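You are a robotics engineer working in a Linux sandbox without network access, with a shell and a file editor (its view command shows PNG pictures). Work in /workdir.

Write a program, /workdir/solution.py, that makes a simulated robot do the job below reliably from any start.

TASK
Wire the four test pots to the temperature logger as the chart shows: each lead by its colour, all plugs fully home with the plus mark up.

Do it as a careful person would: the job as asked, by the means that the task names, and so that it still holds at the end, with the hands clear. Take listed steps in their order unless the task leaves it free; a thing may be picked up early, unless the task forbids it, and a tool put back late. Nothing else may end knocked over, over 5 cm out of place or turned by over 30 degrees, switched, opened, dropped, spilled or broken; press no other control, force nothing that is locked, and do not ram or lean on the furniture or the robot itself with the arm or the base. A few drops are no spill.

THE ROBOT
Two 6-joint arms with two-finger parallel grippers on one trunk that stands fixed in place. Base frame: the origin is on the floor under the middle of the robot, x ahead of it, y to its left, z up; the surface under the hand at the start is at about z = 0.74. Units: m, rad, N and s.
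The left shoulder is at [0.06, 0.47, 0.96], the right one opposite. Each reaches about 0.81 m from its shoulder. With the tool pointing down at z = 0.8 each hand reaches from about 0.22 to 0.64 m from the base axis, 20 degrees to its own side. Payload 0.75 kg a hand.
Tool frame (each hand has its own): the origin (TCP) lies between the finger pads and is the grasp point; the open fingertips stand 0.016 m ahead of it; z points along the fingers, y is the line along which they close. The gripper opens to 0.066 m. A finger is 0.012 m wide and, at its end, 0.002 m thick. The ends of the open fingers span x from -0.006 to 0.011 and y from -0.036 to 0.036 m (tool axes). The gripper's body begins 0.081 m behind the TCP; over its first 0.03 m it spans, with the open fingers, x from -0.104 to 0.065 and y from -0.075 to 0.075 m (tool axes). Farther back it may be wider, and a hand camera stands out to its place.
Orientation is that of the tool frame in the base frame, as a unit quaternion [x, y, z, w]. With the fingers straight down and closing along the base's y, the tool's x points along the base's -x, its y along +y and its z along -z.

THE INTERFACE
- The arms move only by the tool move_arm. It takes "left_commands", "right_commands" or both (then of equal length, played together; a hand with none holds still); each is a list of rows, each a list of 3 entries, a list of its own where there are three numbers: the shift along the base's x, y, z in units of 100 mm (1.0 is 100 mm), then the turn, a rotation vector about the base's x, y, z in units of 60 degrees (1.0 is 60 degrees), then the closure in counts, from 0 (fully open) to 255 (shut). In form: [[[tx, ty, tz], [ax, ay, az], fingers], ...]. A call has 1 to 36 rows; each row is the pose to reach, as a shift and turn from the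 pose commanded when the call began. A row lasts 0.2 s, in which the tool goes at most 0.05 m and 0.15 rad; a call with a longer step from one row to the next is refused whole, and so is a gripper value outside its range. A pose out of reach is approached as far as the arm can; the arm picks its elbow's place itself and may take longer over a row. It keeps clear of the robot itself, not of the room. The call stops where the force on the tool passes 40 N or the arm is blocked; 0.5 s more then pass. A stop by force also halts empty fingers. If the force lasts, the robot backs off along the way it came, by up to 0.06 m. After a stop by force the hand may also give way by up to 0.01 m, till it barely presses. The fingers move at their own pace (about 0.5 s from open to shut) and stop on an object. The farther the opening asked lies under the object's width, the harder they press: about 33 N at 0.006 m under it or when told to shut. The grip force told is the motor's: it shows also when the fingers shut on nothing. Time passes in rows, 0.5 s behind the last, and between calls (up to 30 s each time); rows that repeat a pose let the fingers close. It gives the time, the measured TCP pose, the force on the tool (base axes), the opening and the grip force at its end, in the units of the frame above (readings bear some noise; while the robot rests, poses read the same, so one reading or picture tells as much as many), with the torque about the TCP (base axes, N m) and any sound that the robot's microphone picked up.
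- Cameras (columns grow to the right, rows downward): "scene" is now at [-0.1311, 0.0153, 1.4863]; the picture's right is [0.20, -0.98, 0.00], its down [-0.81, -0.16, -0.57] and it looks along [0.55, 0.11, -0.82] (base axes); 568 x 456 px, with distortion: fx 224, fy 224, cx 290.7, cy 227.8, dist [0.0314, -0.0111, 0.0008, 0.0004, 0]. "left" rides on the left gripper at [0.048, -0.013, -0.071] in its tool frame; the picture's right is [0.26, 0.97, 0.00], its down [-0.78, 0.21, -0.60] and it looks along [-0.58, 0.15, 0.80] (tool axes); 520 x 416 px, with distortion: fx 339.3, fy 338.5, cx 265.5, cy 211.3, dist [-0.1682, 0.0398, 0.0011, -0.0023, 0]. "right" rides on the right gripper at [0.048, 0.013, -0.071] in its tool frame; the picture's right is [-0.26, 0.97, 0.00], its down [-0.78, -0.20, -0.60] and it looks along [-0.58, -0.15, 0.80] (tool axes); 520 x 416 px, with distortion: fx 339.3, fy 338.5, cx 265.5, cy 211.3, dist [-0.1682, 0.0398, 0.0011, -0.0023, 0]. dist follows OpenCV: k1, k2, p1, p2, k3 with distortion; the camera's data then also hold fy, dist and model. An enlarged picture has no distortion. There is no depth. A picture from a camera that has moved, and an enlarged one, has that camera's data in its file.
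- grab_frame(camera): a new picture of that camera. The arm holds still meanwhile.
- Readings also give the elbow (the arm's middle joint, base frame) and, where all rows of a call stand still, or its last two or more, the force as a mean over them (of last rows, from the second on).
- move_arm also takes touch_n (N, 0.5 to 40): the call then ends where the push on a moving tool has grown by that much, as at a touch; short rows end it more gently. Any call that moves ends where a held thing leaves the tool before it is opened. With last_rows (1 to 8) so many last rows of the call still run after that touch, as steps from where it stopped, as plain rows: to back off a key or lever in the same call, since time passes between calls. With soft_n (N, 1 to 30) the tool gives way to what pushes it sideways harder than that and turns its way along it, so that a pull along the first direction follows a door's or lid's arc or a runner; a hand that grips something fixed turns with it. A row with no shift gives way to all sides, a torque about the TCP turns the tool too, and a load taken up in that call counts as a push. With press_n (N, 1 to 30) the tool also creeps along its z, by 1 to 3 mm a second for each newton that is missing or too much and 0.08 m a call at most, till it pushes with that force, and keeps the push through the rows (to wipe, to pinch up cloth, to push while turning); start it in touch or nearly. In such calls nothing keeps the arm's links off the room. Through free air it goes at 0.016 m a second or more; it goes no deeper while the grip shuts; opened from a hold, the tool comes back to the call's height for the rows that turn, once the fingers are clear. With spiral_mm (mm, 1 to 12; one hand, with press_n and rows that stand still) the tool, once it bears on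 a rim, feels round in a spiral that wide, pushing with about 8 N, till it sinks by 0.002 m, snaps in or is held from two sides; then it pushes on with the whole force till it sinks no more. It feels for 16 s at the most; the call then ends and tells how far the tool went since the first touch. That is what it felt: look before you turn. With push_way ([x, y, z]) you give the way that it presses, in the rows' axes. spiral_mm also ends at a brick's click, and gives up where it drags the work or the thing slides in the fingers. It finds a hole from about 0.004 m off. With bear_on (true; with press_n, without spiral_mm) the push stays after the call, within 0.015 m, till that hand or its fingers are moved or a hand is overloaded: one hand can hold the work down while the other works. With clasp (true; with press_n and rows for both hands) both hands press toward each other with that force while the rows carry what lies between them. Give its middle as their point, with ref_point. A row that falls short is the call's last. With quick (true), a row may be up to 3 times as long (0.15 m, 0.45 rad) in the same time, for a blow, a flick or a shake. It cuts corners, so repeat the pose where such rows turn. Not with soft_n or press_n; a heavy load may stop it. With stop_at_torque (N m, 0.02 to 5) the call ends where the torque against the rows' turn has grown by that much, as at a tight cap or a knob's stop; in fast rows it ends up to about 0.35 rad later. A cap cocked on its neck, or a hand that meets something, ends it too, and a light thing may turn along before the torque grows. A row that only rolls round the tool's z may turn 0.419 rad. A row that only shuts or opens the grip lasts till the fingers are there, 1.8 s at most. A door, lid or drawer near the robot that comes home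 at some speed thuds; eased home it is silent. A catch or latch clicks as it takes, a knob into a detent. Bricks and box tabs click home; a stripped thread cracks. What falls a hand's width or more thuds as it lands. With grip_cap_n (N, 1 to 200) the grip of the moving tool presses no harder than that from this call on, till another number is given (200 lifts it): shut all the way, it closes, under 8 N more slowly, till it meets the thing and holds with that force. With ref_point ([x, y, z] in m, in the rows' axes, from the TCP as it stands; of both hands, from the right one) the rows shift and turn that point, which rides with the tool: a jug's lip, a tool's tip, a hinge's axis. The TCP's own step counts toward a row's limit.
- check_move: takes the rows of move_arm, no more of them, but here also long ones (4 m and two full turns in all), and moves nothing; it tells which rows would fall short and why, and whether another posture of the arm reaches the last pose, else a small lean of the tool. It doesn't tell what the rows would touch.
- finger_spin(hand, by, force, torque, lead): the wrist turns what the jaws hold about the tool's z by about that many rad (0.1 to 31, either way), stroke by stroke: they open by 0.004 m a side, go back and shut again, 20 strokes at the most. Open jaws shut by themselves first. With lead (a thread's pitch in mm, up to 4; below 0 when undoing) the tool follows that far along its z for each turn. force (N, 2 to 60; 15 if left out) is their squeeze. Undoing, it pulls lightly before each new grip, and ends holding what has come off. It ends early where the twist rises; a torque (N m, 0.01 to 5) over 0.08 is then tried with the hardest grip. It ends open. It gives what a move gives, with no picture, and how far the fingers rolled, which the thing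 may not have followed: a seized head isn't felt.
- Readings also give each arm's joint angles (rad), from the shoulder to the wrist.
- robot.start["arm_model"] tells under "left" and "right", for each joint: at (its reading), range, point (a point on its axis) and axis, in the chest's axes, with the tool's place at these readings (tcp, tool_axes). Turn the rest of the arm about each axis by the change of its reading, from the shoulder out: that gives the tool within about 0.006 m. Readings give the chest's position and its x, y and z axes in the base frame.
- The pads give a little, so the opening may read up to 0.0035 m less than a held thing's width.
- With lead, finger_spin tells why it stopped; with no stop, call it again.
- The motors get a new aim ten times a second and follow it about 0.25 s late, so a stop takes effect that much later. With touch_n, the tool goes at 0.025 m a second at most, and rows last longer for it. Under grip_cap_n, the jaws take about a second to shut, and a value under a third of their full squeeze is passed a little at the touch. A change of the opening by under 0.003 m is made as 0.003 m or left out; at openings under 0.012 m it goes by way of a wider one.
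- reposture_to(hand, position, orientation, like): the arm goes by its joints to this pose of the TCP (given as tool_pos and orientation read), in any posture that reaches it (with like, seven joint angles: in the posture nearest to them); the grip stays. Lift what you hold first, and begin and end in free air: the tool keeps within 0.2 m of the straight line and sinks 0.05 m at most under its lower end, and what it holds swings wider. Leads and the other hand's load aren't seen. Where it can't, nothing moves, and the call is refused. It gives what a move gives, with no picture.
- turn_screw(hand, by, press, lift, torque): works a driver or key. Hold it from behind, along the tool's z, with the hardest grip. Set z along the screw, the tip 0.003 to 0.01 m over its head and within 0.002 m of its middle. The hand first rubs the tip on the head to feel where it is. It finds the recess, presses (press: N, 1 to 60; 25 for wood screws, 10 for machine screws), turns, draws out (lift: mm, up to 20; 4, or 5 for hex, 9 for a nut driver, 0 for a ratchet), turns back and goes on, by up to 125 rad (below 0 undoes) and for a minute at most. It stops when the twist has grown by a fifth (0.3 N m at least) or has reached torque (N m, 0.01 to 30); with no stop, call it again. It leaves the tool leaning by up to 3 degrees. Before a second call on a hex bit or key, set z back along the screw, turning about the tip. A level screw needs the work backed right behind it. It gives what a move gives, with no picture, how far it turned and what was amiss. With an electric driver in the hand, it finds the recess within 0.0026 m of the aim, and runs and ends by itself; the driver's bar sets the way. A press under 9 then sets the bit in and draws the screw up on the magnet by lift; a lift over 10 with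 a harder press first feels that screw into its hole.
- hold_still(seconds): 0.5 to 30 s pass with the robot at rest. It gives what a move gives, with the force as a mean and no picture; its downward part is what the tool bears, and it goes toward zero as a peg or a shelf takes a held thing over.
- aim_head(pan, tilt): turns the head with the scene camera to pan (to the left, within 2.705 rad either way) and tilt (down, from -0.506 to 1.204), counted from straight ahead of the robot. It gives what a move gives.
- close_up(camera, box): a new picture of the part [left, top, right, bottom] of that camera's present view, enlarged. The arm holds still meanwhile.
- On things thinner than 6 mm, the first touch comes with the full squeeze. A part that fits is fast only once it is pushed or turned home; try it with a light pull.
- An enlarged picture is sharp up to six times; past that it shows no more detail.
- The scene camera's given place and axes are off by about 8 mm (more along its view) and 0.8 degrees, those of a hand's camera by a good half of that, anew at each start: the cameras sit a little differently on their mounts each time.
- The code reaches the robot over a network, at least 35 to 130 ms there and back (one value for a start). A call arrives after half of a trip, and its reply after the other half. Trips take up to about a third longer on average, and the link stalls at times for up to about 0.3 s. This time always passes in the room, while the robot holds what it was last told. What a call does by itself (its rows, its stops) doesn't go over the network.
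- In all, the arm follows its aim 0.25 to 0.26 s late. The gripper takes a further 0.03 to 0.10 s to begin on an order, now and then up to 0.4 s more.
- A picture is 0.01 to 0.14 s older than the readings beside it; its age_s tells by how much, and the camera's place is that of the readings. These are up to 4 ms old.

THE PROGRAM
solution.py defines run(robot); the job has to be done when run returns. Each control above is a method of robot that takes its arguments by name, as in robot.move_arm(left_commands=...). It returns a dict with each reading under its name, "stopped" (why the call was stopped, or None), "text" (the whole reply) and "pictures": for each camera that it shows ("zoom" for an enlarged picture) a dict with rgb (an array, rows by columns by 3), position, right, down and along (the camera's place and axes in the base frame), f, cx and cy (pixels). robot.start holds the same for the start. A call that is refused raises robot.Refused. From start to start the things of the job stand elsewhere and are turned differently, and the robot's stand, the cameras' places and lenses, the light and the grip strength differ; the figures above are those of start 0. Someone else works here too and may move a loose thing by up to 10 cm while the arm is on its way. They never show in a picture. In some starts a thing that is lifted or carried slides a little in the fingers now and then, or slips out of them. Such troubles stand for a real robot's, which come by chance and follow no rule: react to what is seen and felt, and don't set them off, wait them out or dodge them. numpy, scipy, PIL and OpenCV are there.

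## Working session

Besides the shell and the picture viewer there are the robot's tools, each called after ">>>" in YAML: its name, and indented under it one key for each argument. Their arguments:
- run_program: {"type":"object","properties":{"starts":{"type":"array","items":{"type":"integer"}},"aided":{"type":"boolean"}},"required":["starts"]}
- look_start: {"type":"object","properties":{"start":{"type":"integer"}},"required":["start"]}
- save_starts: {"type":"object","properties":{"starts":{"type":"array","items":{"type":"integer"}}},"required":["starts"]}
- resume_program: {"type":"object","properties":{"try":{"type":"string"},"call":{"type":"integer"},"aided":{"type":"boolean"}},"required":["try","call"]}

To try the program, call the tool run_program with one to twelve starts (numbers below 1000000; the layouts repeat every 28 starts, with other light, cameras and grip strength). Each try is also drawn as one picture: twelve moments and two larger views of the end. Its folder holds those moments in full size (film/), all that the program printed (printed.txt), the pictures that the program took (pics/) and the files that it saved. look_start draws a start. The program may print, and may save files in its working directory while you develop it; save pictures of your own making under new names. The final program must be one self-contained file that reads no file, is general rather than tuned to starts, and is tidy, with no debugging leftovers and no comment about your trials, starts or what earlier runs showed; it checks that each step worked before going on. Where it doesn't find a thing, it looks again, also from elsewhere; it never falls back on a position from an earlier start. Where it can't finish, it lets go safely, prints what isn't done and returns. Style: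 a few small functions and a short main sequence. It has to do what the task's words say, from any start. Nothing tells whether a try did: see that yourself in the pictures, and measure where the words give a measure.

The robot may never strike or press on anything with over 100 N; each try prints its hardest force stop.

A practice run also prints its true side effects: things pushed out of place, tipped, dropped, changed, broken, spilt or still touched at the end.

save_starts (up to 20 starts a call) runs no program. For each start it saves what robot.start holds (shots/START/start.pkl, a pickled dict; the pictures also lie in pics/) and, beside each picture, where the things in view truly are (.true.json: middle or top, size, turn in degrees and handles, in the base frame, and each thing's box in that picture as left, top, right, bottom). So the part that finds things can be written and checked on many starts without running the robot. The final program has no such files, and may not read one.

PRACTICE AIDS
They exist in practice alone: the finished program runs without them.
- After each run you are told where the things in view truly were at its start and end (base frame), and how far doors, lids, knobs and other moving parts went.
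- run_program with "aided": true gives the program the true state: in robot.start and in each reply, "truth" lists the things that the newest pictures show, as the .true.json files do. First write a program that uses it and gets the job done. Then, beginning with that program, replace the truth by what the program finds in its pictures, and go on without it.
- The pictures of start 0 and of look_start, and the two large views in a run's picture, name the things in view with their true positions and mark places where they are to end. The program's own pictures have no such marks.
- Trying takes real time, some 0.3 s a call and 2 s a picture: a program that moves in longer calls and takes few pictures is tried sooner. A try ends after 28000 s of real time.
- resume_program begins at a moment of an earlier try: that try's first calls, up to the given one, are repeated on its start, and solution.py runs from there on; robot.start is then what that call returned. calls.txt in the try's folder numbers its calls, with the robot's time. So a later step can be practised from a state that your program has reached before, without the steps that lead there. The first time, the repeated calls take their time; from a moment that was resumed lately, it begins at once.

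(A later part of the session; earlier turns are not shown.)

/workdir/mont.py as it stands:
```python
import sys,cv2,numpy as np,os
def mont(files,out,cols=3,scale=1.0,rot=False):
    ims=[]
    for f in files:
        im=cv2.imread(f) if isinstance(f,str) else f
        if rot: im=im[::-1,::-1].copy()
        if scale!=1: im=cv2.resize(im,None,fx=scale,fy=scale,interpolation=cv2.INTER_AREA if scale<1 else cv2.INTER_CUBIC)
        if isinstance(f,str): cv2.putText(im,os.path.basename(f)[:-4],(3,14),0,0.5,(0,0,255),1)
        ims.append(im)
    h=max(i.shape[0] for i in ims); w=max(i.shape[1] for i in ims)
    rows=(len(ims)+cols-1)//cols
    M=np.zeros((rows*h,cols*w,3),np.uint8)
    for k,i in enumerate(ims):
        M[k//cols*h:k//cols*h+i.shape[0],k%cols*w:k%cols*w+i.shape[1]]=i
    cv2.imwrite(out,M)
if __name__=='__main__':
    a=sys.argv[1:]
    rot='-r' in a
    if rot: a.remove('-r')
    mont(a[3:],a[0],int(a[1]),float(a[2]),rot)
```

View /tmp/m.png

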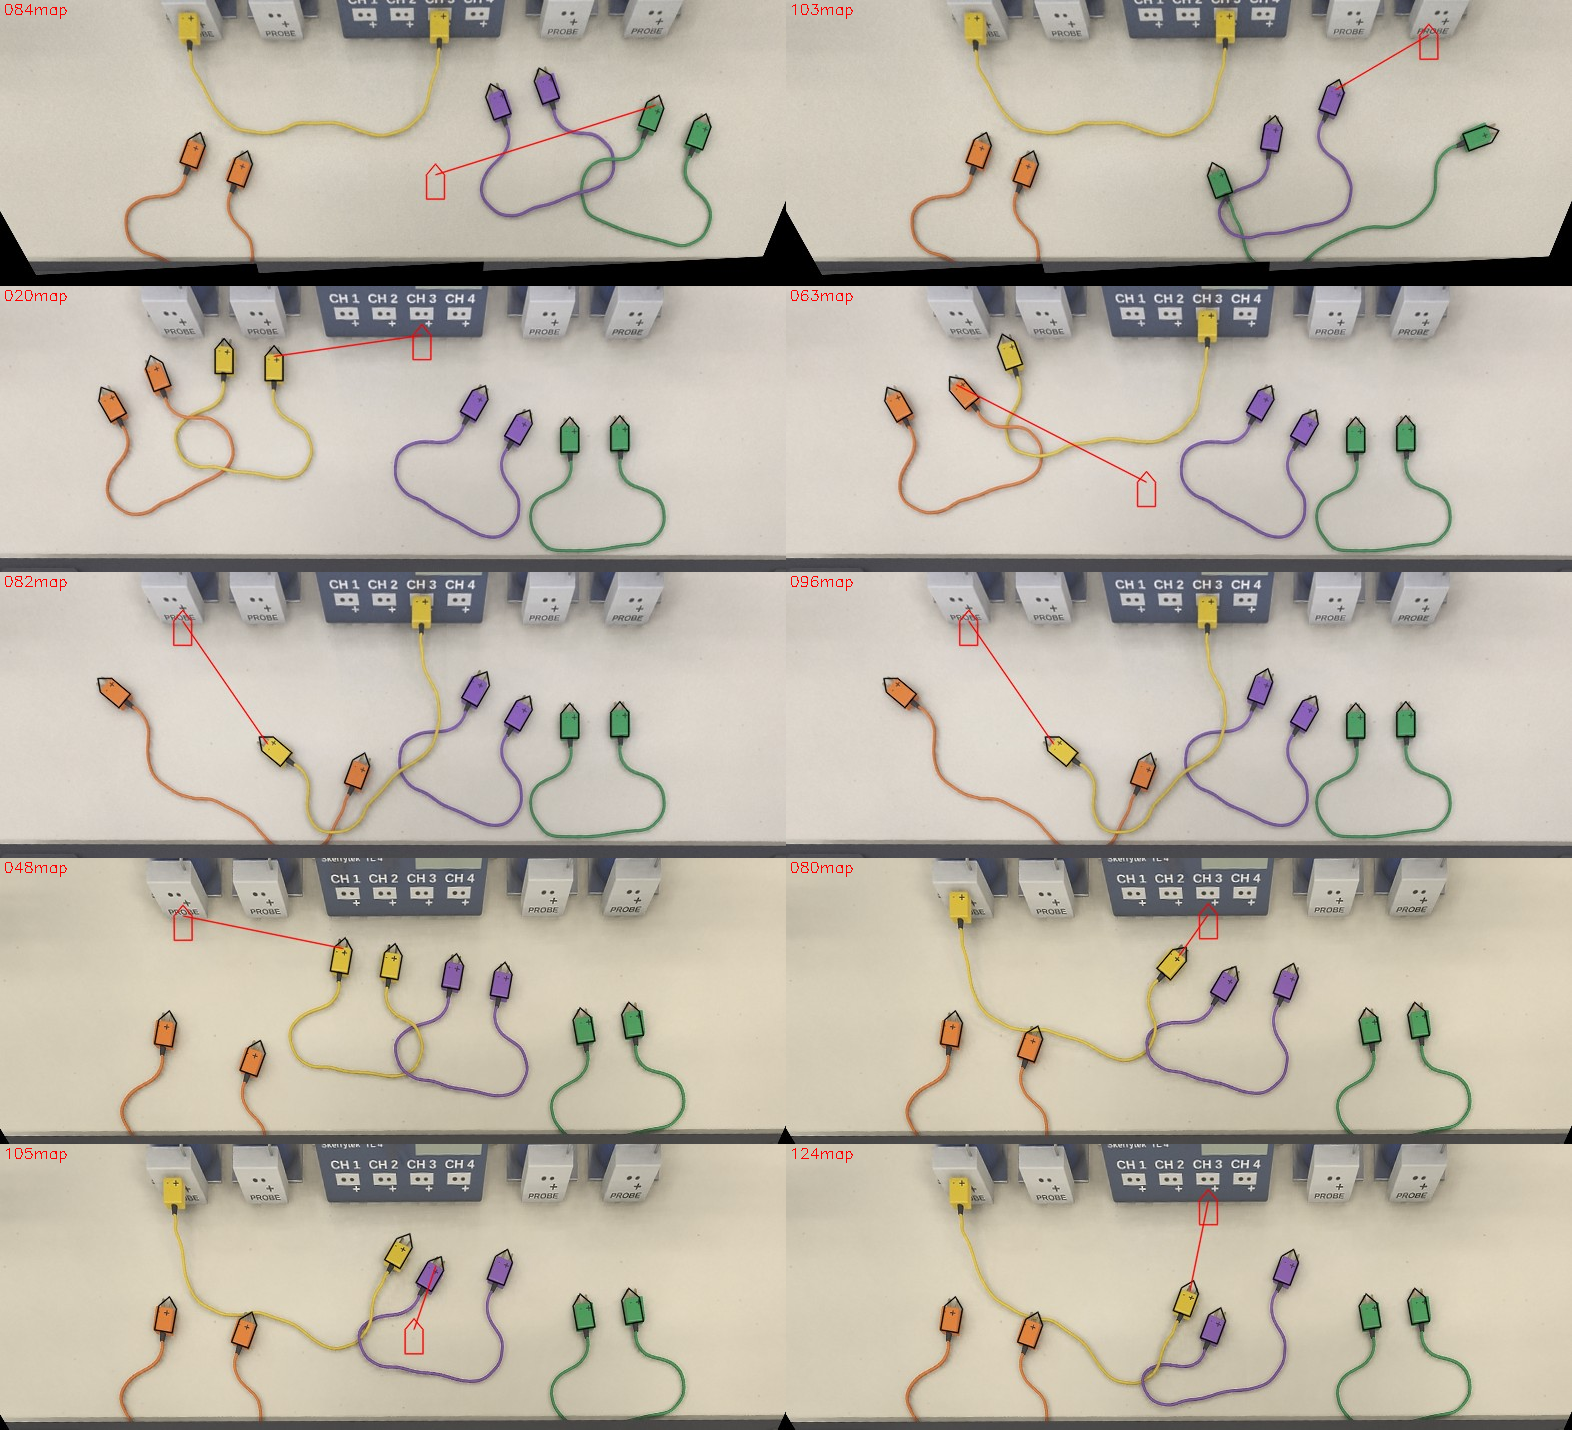

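View /tmp/m2.png

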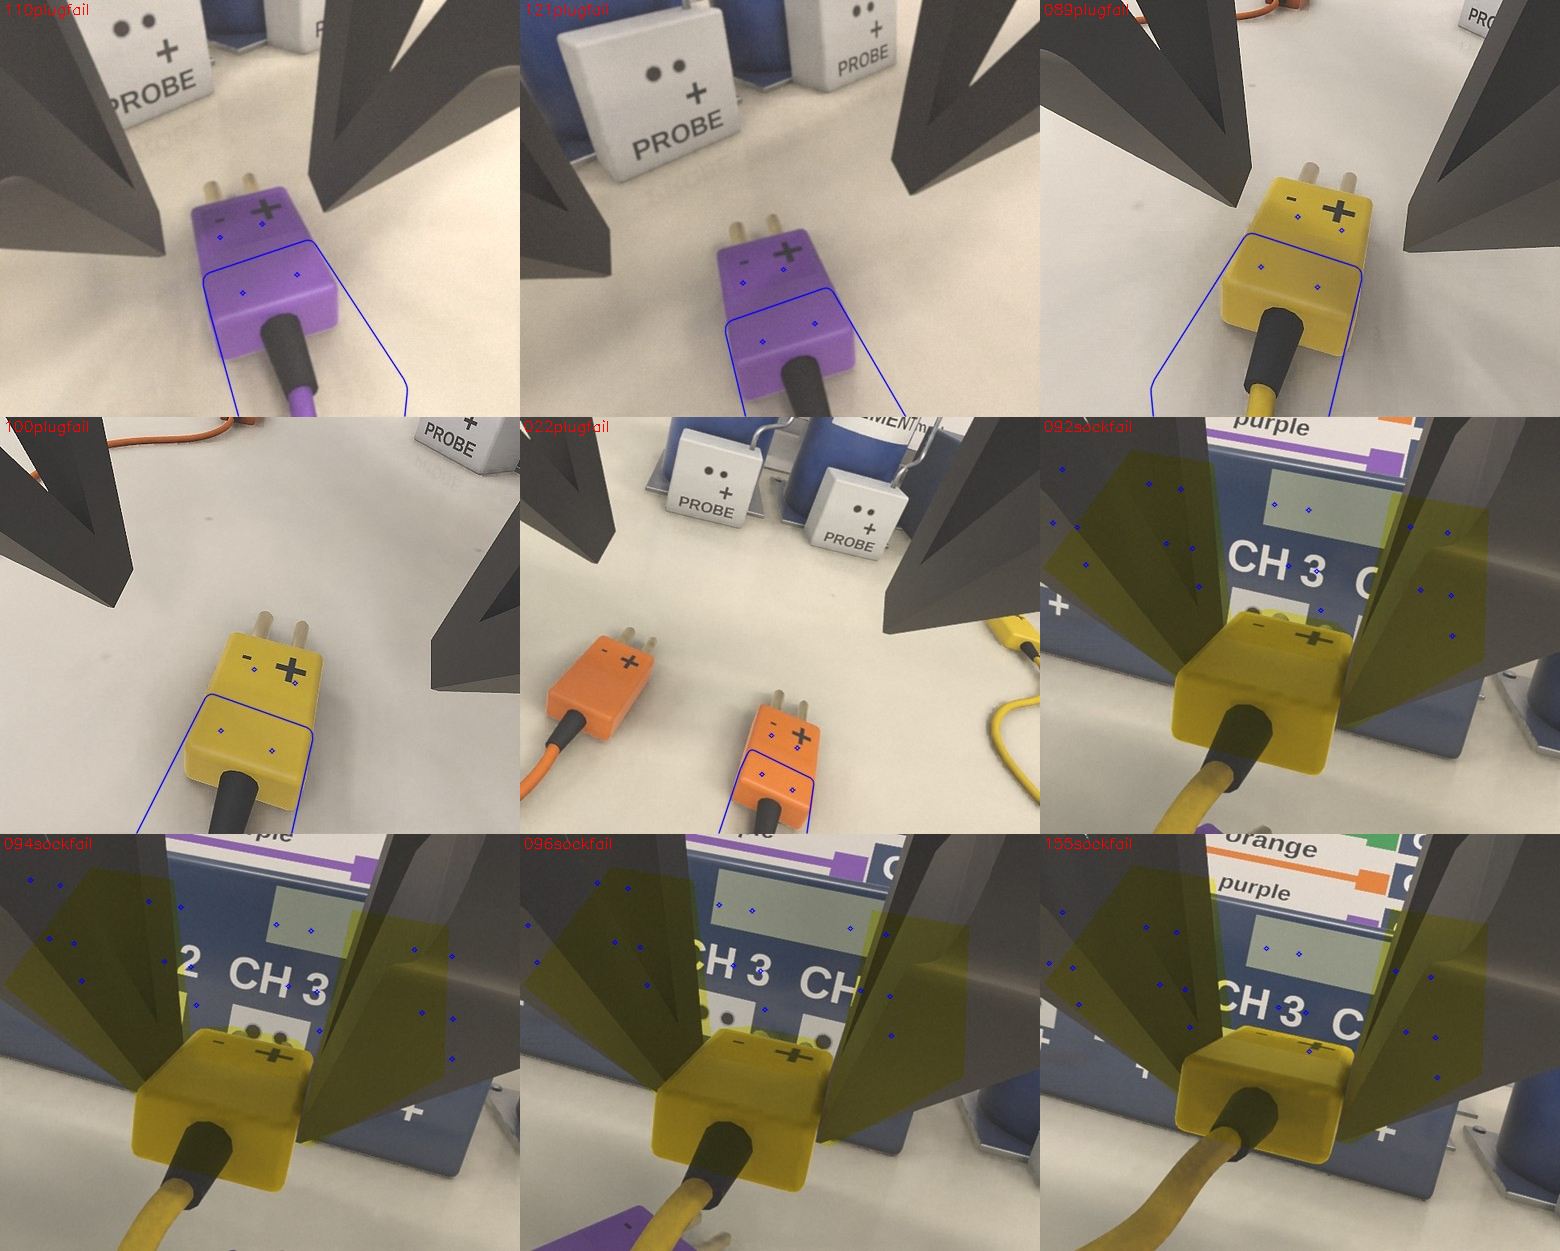

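```bash
cd /workdir && R=runs/020_start; python3 mont.py /tmp/m.png 2 1 $(ls ${R}46/ov/*map.jpg | head -12);  python3 mont.py /tmp/m2.png 2 1 $(ls ${R}54/ov/*map.jpg | sed -n '3,10p') $(ls ${R}35/ov/*map.jpg | sed -n '7,10p'); grep -v "   plug\|chart" ${R}54/log.txt | cut -c1-140 | sed -n '24,175p'
```

```text
#64    sock 3 [-3.9 -1.4  1.3] [-0.6 -0.4 -0.1] at [-87.  -10.3   8.6] [-0.   0.4 -0. ]
#66    holes [ 1.7  0.2 -0.6] at [-61.9  -0.9  -1.4] [-0.2  0.2  0.6]
#68    holes [ 0.8  0.2 -0.7] at [-42.1   0.5  -1. ] [-0.  -0.  -0.1]
#70    holes [ 0.4  0.2 -0.2] at [-29.8  -0.9  -1.3] [-0.   0.1 -0.1]
#72    holes [-0.6  0.   0. ] at [-21.    0.   -0.4] [-0.1  0.1 -0.1]
#73   entered [-13.1  -0.4  -0.8] [-0.1  0.5  0.2] [-23.5   2.6  10.2] held [-0.6 -0.3 -0.1] [-0.7 -0.6 -1.9] q [2.0, -0.54, 0.33]
#73   draw_out
#74    push -1.0 [-13.   -0.5  -0.1] [-0.1 -0.1  0.3] [ 8.7 -2.  -5.7] 
#75    push -3.0 [-14.7  -1.3  -0.6] [-0.1 -0.1  0.1] [ 9.3 -3.  -4.6] 
#76    push -5.0 [-17.9  -1.2  -2.7] [ 0.  -0.1  0.1] [ 9.9 -2.8 -5.3] 
#79    holes [ 0.7 -0.  -0.2] at [-33.6  -1.    0.3] [ 0.  -1.6  0.6]
#81    holes [ 0.1 -0.1 -0.2] at [-29.5   1.6   0.1] [ 0.1 -0.1  0.2]
#83    holes [0.1 0.  0. ] at [-22.8   0.4  -2.2] [-0.1  0.1  0.1]
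#84   entered [-15.   -0.8  -2.2] [ 0.5  0.9 -0. ] [-26.5   5.7  11.1] held [-0.7 -0.1  0.3] [-0.3 -1.9 -1.4] q [1.98, -0.46, 0.35]
#84   draw_out
#85    push -1.0 [-16.4  -2.1  -0.5] [ 0.1 -0.2 -0.6] [ 9.1 -2.4 -5. ] 
#88    holes [-0.1  0.1  0.2] at [-32.9  -0.8   0.7] [ 0.4 -3.  -0. ]
#90    holes [-0.1 -0.8 -0.1] at [-29.6   1.2  -1.5] [-0.4 -0.2  0.6]
#92    holes [ 0.4  0.  -0.1] at [-22.7   0.1  -0.8] [-0.1  0.1  0.1]
#93   entered [-14.9  -0.4  -1.1] [0.4 0.8 0. ] [-25.5   5.4  10.8] held [-0.9  0.   1.2] [-0.1 -4.7 -0.8] q [1.94, -0.33, 0.41]
#93   draw_out
#94    push -1.0 [-16.   -0.7  -1.3] [ 0.4  0.  -0.2] [ 9.7 -4.  -5.5] 
#95    push -3.0 [-19.6  -0.7  -2. ] [ 0.4  0.  -0.4] [ 9.  -2.8 -5.9] 
#98    holes [-0.3  0.1  0.2] at [-33.3  -0.9   0.6] [ 0.6 -2.6  0.1]
#100    holes [-0.  -0.6 -0.1] at [-29.3   0.8  -1.2] [-0.3  0.2  0.1]
#102    holes [ 0.   0.2 -0.2] at [-22.5   0.1  -0.5] [ 0.  -0.2 -0.4]
#103   entered [-15.2   0.1  -1.9] [-0.   1.2  0.4] [-26.6   5.5  10.7] held [-1.1  0.1  1.9] [-0.1 -7.1 -0.5] q [1.9, -0.23, 0.47]
#103   draw_out
#104    push -1.0 [-16.4  -0.4  -2. ] [-0.1  0.1  0.4] [10.5 -2.9 -5.6] 
#107    holes [-0.  -0.2  0.2] at [-32.5  -0.4   0.6] [-0.3 -2.4  0.5]
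#109    holes [-0.4 -0.3  0.4] at [-30.1   1.8  -1.2] [-0.1  0.   0.2]
#111    holes [-0.  -0.  -0.2] at [-21.   -0.2  -0.8] [-0.1  0.3  0.2]
#112   entered [-14.5  -0.6  -1. ] [ 0.2  0.8 -0.1] [-25.1   5.6  12.4] held [-1.4  0.1  2.7] [-0.2 -9.3 -0.4] q [1.87, -0.19, 0.52]
#112   draw_out
#113    push -1.0 [-15.9  -1.4  -1.3] [ 0.3 -0.  -0.2] [10.  -3.8 -4.3] 
#114    push -3.0 [-18.9  -1.9  -2.4] [ 0.2 -0.  -0.4] [10.3 -3.4 -6.2] 
#115 plug_in FAILED the yellow plug did not go into pot 1
#117   put [1.  2.4 0.2] [-0.2 -0.2  0.2] [ 2.1 -2.2  4.9]
#124 MOVE yellow pot 1 from [475. 133.] -10 to socket
#124  pick left yellow 30 tip 1.0
#134   held [ 0.5  0.2 -0.7] [0.1 1.7 0. ] gap 0.0238
#134  plug_in pot 1
#136    sock 3 [-1.6  3.7  0.4] [ 0.4 -0.4  0.1] at [-89.8 -16.5   7.5] [-0.5  0.1 -0.7]
#138    holes [ 1.5  0.  -0.5] at [-63.    2.1  -1.8] [0.1 0.6 0.3]
#140    holes [ 0.9  0.1 -0.3] at [-41.9   0.8  -1.8] [-0.3 -0.2  0.4]
#142    holes [ 0.6 -0.3 -0.2] at [-29.1   0.1  -1.2] [-0.2 -0.1  0.5]
#144    holes [-0.5  0.2  0.2] at [-22.5  -0.1  -1.1] [ 0.  -0.  -0.5]
#145   entered [-8.   0.   0.5] [0.5 0.1 0.2] [-9.8  1.8  7.3] held [ 0.7  0.2 -0.7] [ 0.2  1.7 -0. ] q [2.08, -1.12, 0.21]
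#146    push 3.5 [-6.3  0.4  0.6] [0.4 0.2 0.3] [-13.2   1.2   6.6] 
#147    push 7.0 [-4.9  0.3  0.4] [0.3 0.1 0.2] [-16.8   1.3   6.6] 
#148    push 10.5 [-3.8  0.5  0.2] [ 0.4 -0.1  0.3] [-20.9  -0.3   8.5] 
#149    push 14.0 [0.3 0.6 0.1] [ 0.3 -0.2  0.2] [-20.8   1.4   6.1] snap
#149  HOME
#156 MOVE green pot 2 from [ 377. -256.] 0 to [ 310. -280.]
#156  pick right green 26 tip 1.0
#165 send FAILED the right arm stopped in row 1 (right hand): the force on the tool passed its limit at 40 N (the readings are from after th
#165 pick FAILED the right arm stopped in row 1 (right hand): the force on the tool passed its limit at 40 N (the readings are from after th
#172 MOVE green pot 2 from [ 379. -256.] 0 to [ 310. -280.]
#172  pick right green 22 tip 1.0
#182   held [ 0.4 -0.7 -0.8] [-0.6 -0.5 -0.6] gap 0.024
#184   put [ 0.4  0.1 -0.6] [ 0.3  0.2 -0.1] [0.  2.  1.8]
#191 MOVE green pot 2 from [ 309. -289.] -10 to [310.  50.]
#191  pick right green 22 tip 1.0
#201   held [ 0.1 -1.3 -0. ] [-0.4 -1.  -2.9] gap 0.0241
#203   put [0.7 0.1 0.1] [-0.2  0.1 -0. ] [ -3.9 -15.9   2.1]
#210 MOVE green CH 1 from [ 334. -274.] -70 to [ 310. -295.]
#210  pick right green 26 tip 1.0
#220   held [-0.5 -1.2 -1.3] [-0.6  0.8 -1.7] gap 0.024
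#222   put [ 0.2 -1.9 -0.2] [-0.2  0.2 -0.1] [0.8 0.6 1.9]
#229 MOVE purple pot 4 from [376. -82.] -20 to socket
#229  pick right purple 26 tip 1.0
#236 sight_plug FAILED the purple plug's outline is unclear
#236 pick FAILED the purple plug's outline is unclear
#243 MOVE purple pot 4 from [376. -82.] -20 to socket
#243  pick right purple 30 tip 1.0
#250 sight_plug FAILED the purple plug's outline is unclear
#250 pick FAILED the purple plug's outline is unclear
#257 MOVE purple pot 4 from [376. -82.] -20 to socket
#257  pick right purple 22 tip 1.0
#267   held [-0.3 -0.4 -1.1] [-0.6  0.5  0.2] gap 0.0238
#267  plug_in pot 4
#269    sock 8 [ 5.9  1.3 -3.9] [-0.1  0.   1.2] at [-97.1  18.1  10.5] [ 1.2  0.9 -0.9]
#271    holes [ 1.  -0.5 -1.4] at [-62.8   2.3   0.5] [0.4 0.4 0.2]
#273    holes [ 0.1  0.1 -0.5] at [-43.8  -0.5  -1.4] [ 0.8  0.7 -2.2]
#275    holes [ 0.1 -0.4 -0.5] at [-29.5   0.1  -0.3] [-0.1  0.   0.1]
#277    holes [ 0.1  0.1 -0.2] at [-22.6  -0.4  -0.7] [0.2 0.1 0.1]
#278   entered [-8.3  0.5  0.4] [-0.2  0.1  0.1] [-11.9  -5.2   4.9] held [-0.3 -0.5 -1.1] [-0.4  0.6  0.1] q [1.84, -0.4, 0.46]
#279    push 3.5 [-7.5  0.3  0.3] [-0.1 -0.   0.2] [-11.9  -2.3   4.1] 
#280    push 7.0 [-6.4  0.   0.4] [-0.2 -0.1  0.2] [-18.5  -5.4   4.4] 
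#281    push 10.5 [-5.5 -0.   0.2] [-0.  -0.   0.1] [-21.3  -2.7   6.2] 
#282    push 14.0 [-1.9 -0.4  0.6] [-0.1 -0.2  0.4] [-19.2  -1.9   2.2] snap
#282  HOME
#289 MOVE purple CH 2 from [ 381. -235.] -40 to [310.  50.]
#289  pick right purple 26 tip 1.0
#291   no plus
#291 sight_plug FAILED the purple plug doesn't show its plus mark
#291 pick FAILED the purple plug doesn't show its plus mark
#298 MOVE purple CH 2 from [ 381. -235.] -40 to [310.  50.]
#298  pick right purple 30 tip 1.0
#300   no plus
#300 sight_plug FAILED the purple plug doesn't show its plus mark
#300 pick FAILED the purple plug doesn't show its plus mark
#307 MOVE purple CH 2 from [ 381. -235.] -40 to [310.  50.]
#307  pick right purple 22 tip 1.0
#309   no plus
#309 sight_plug FAILED the purple plug doesn't show its plus mark
#309 pick FAILED the purple plug doesn't show its plus mark
#316 MOVE purple CH 2 from [ 381. -235.] -40 to [325.  50.]
#316  pick right purple 33 tip 1.0
#318   no plus
#318 sight_plug FAILED the purple plug doesn't show its plus mark
#318 pick FAILED the purple plug doesn't show its plus mark
#325 MOVE purple CH 2 from [ 381. -235.] -40 to [310.  50.]
```

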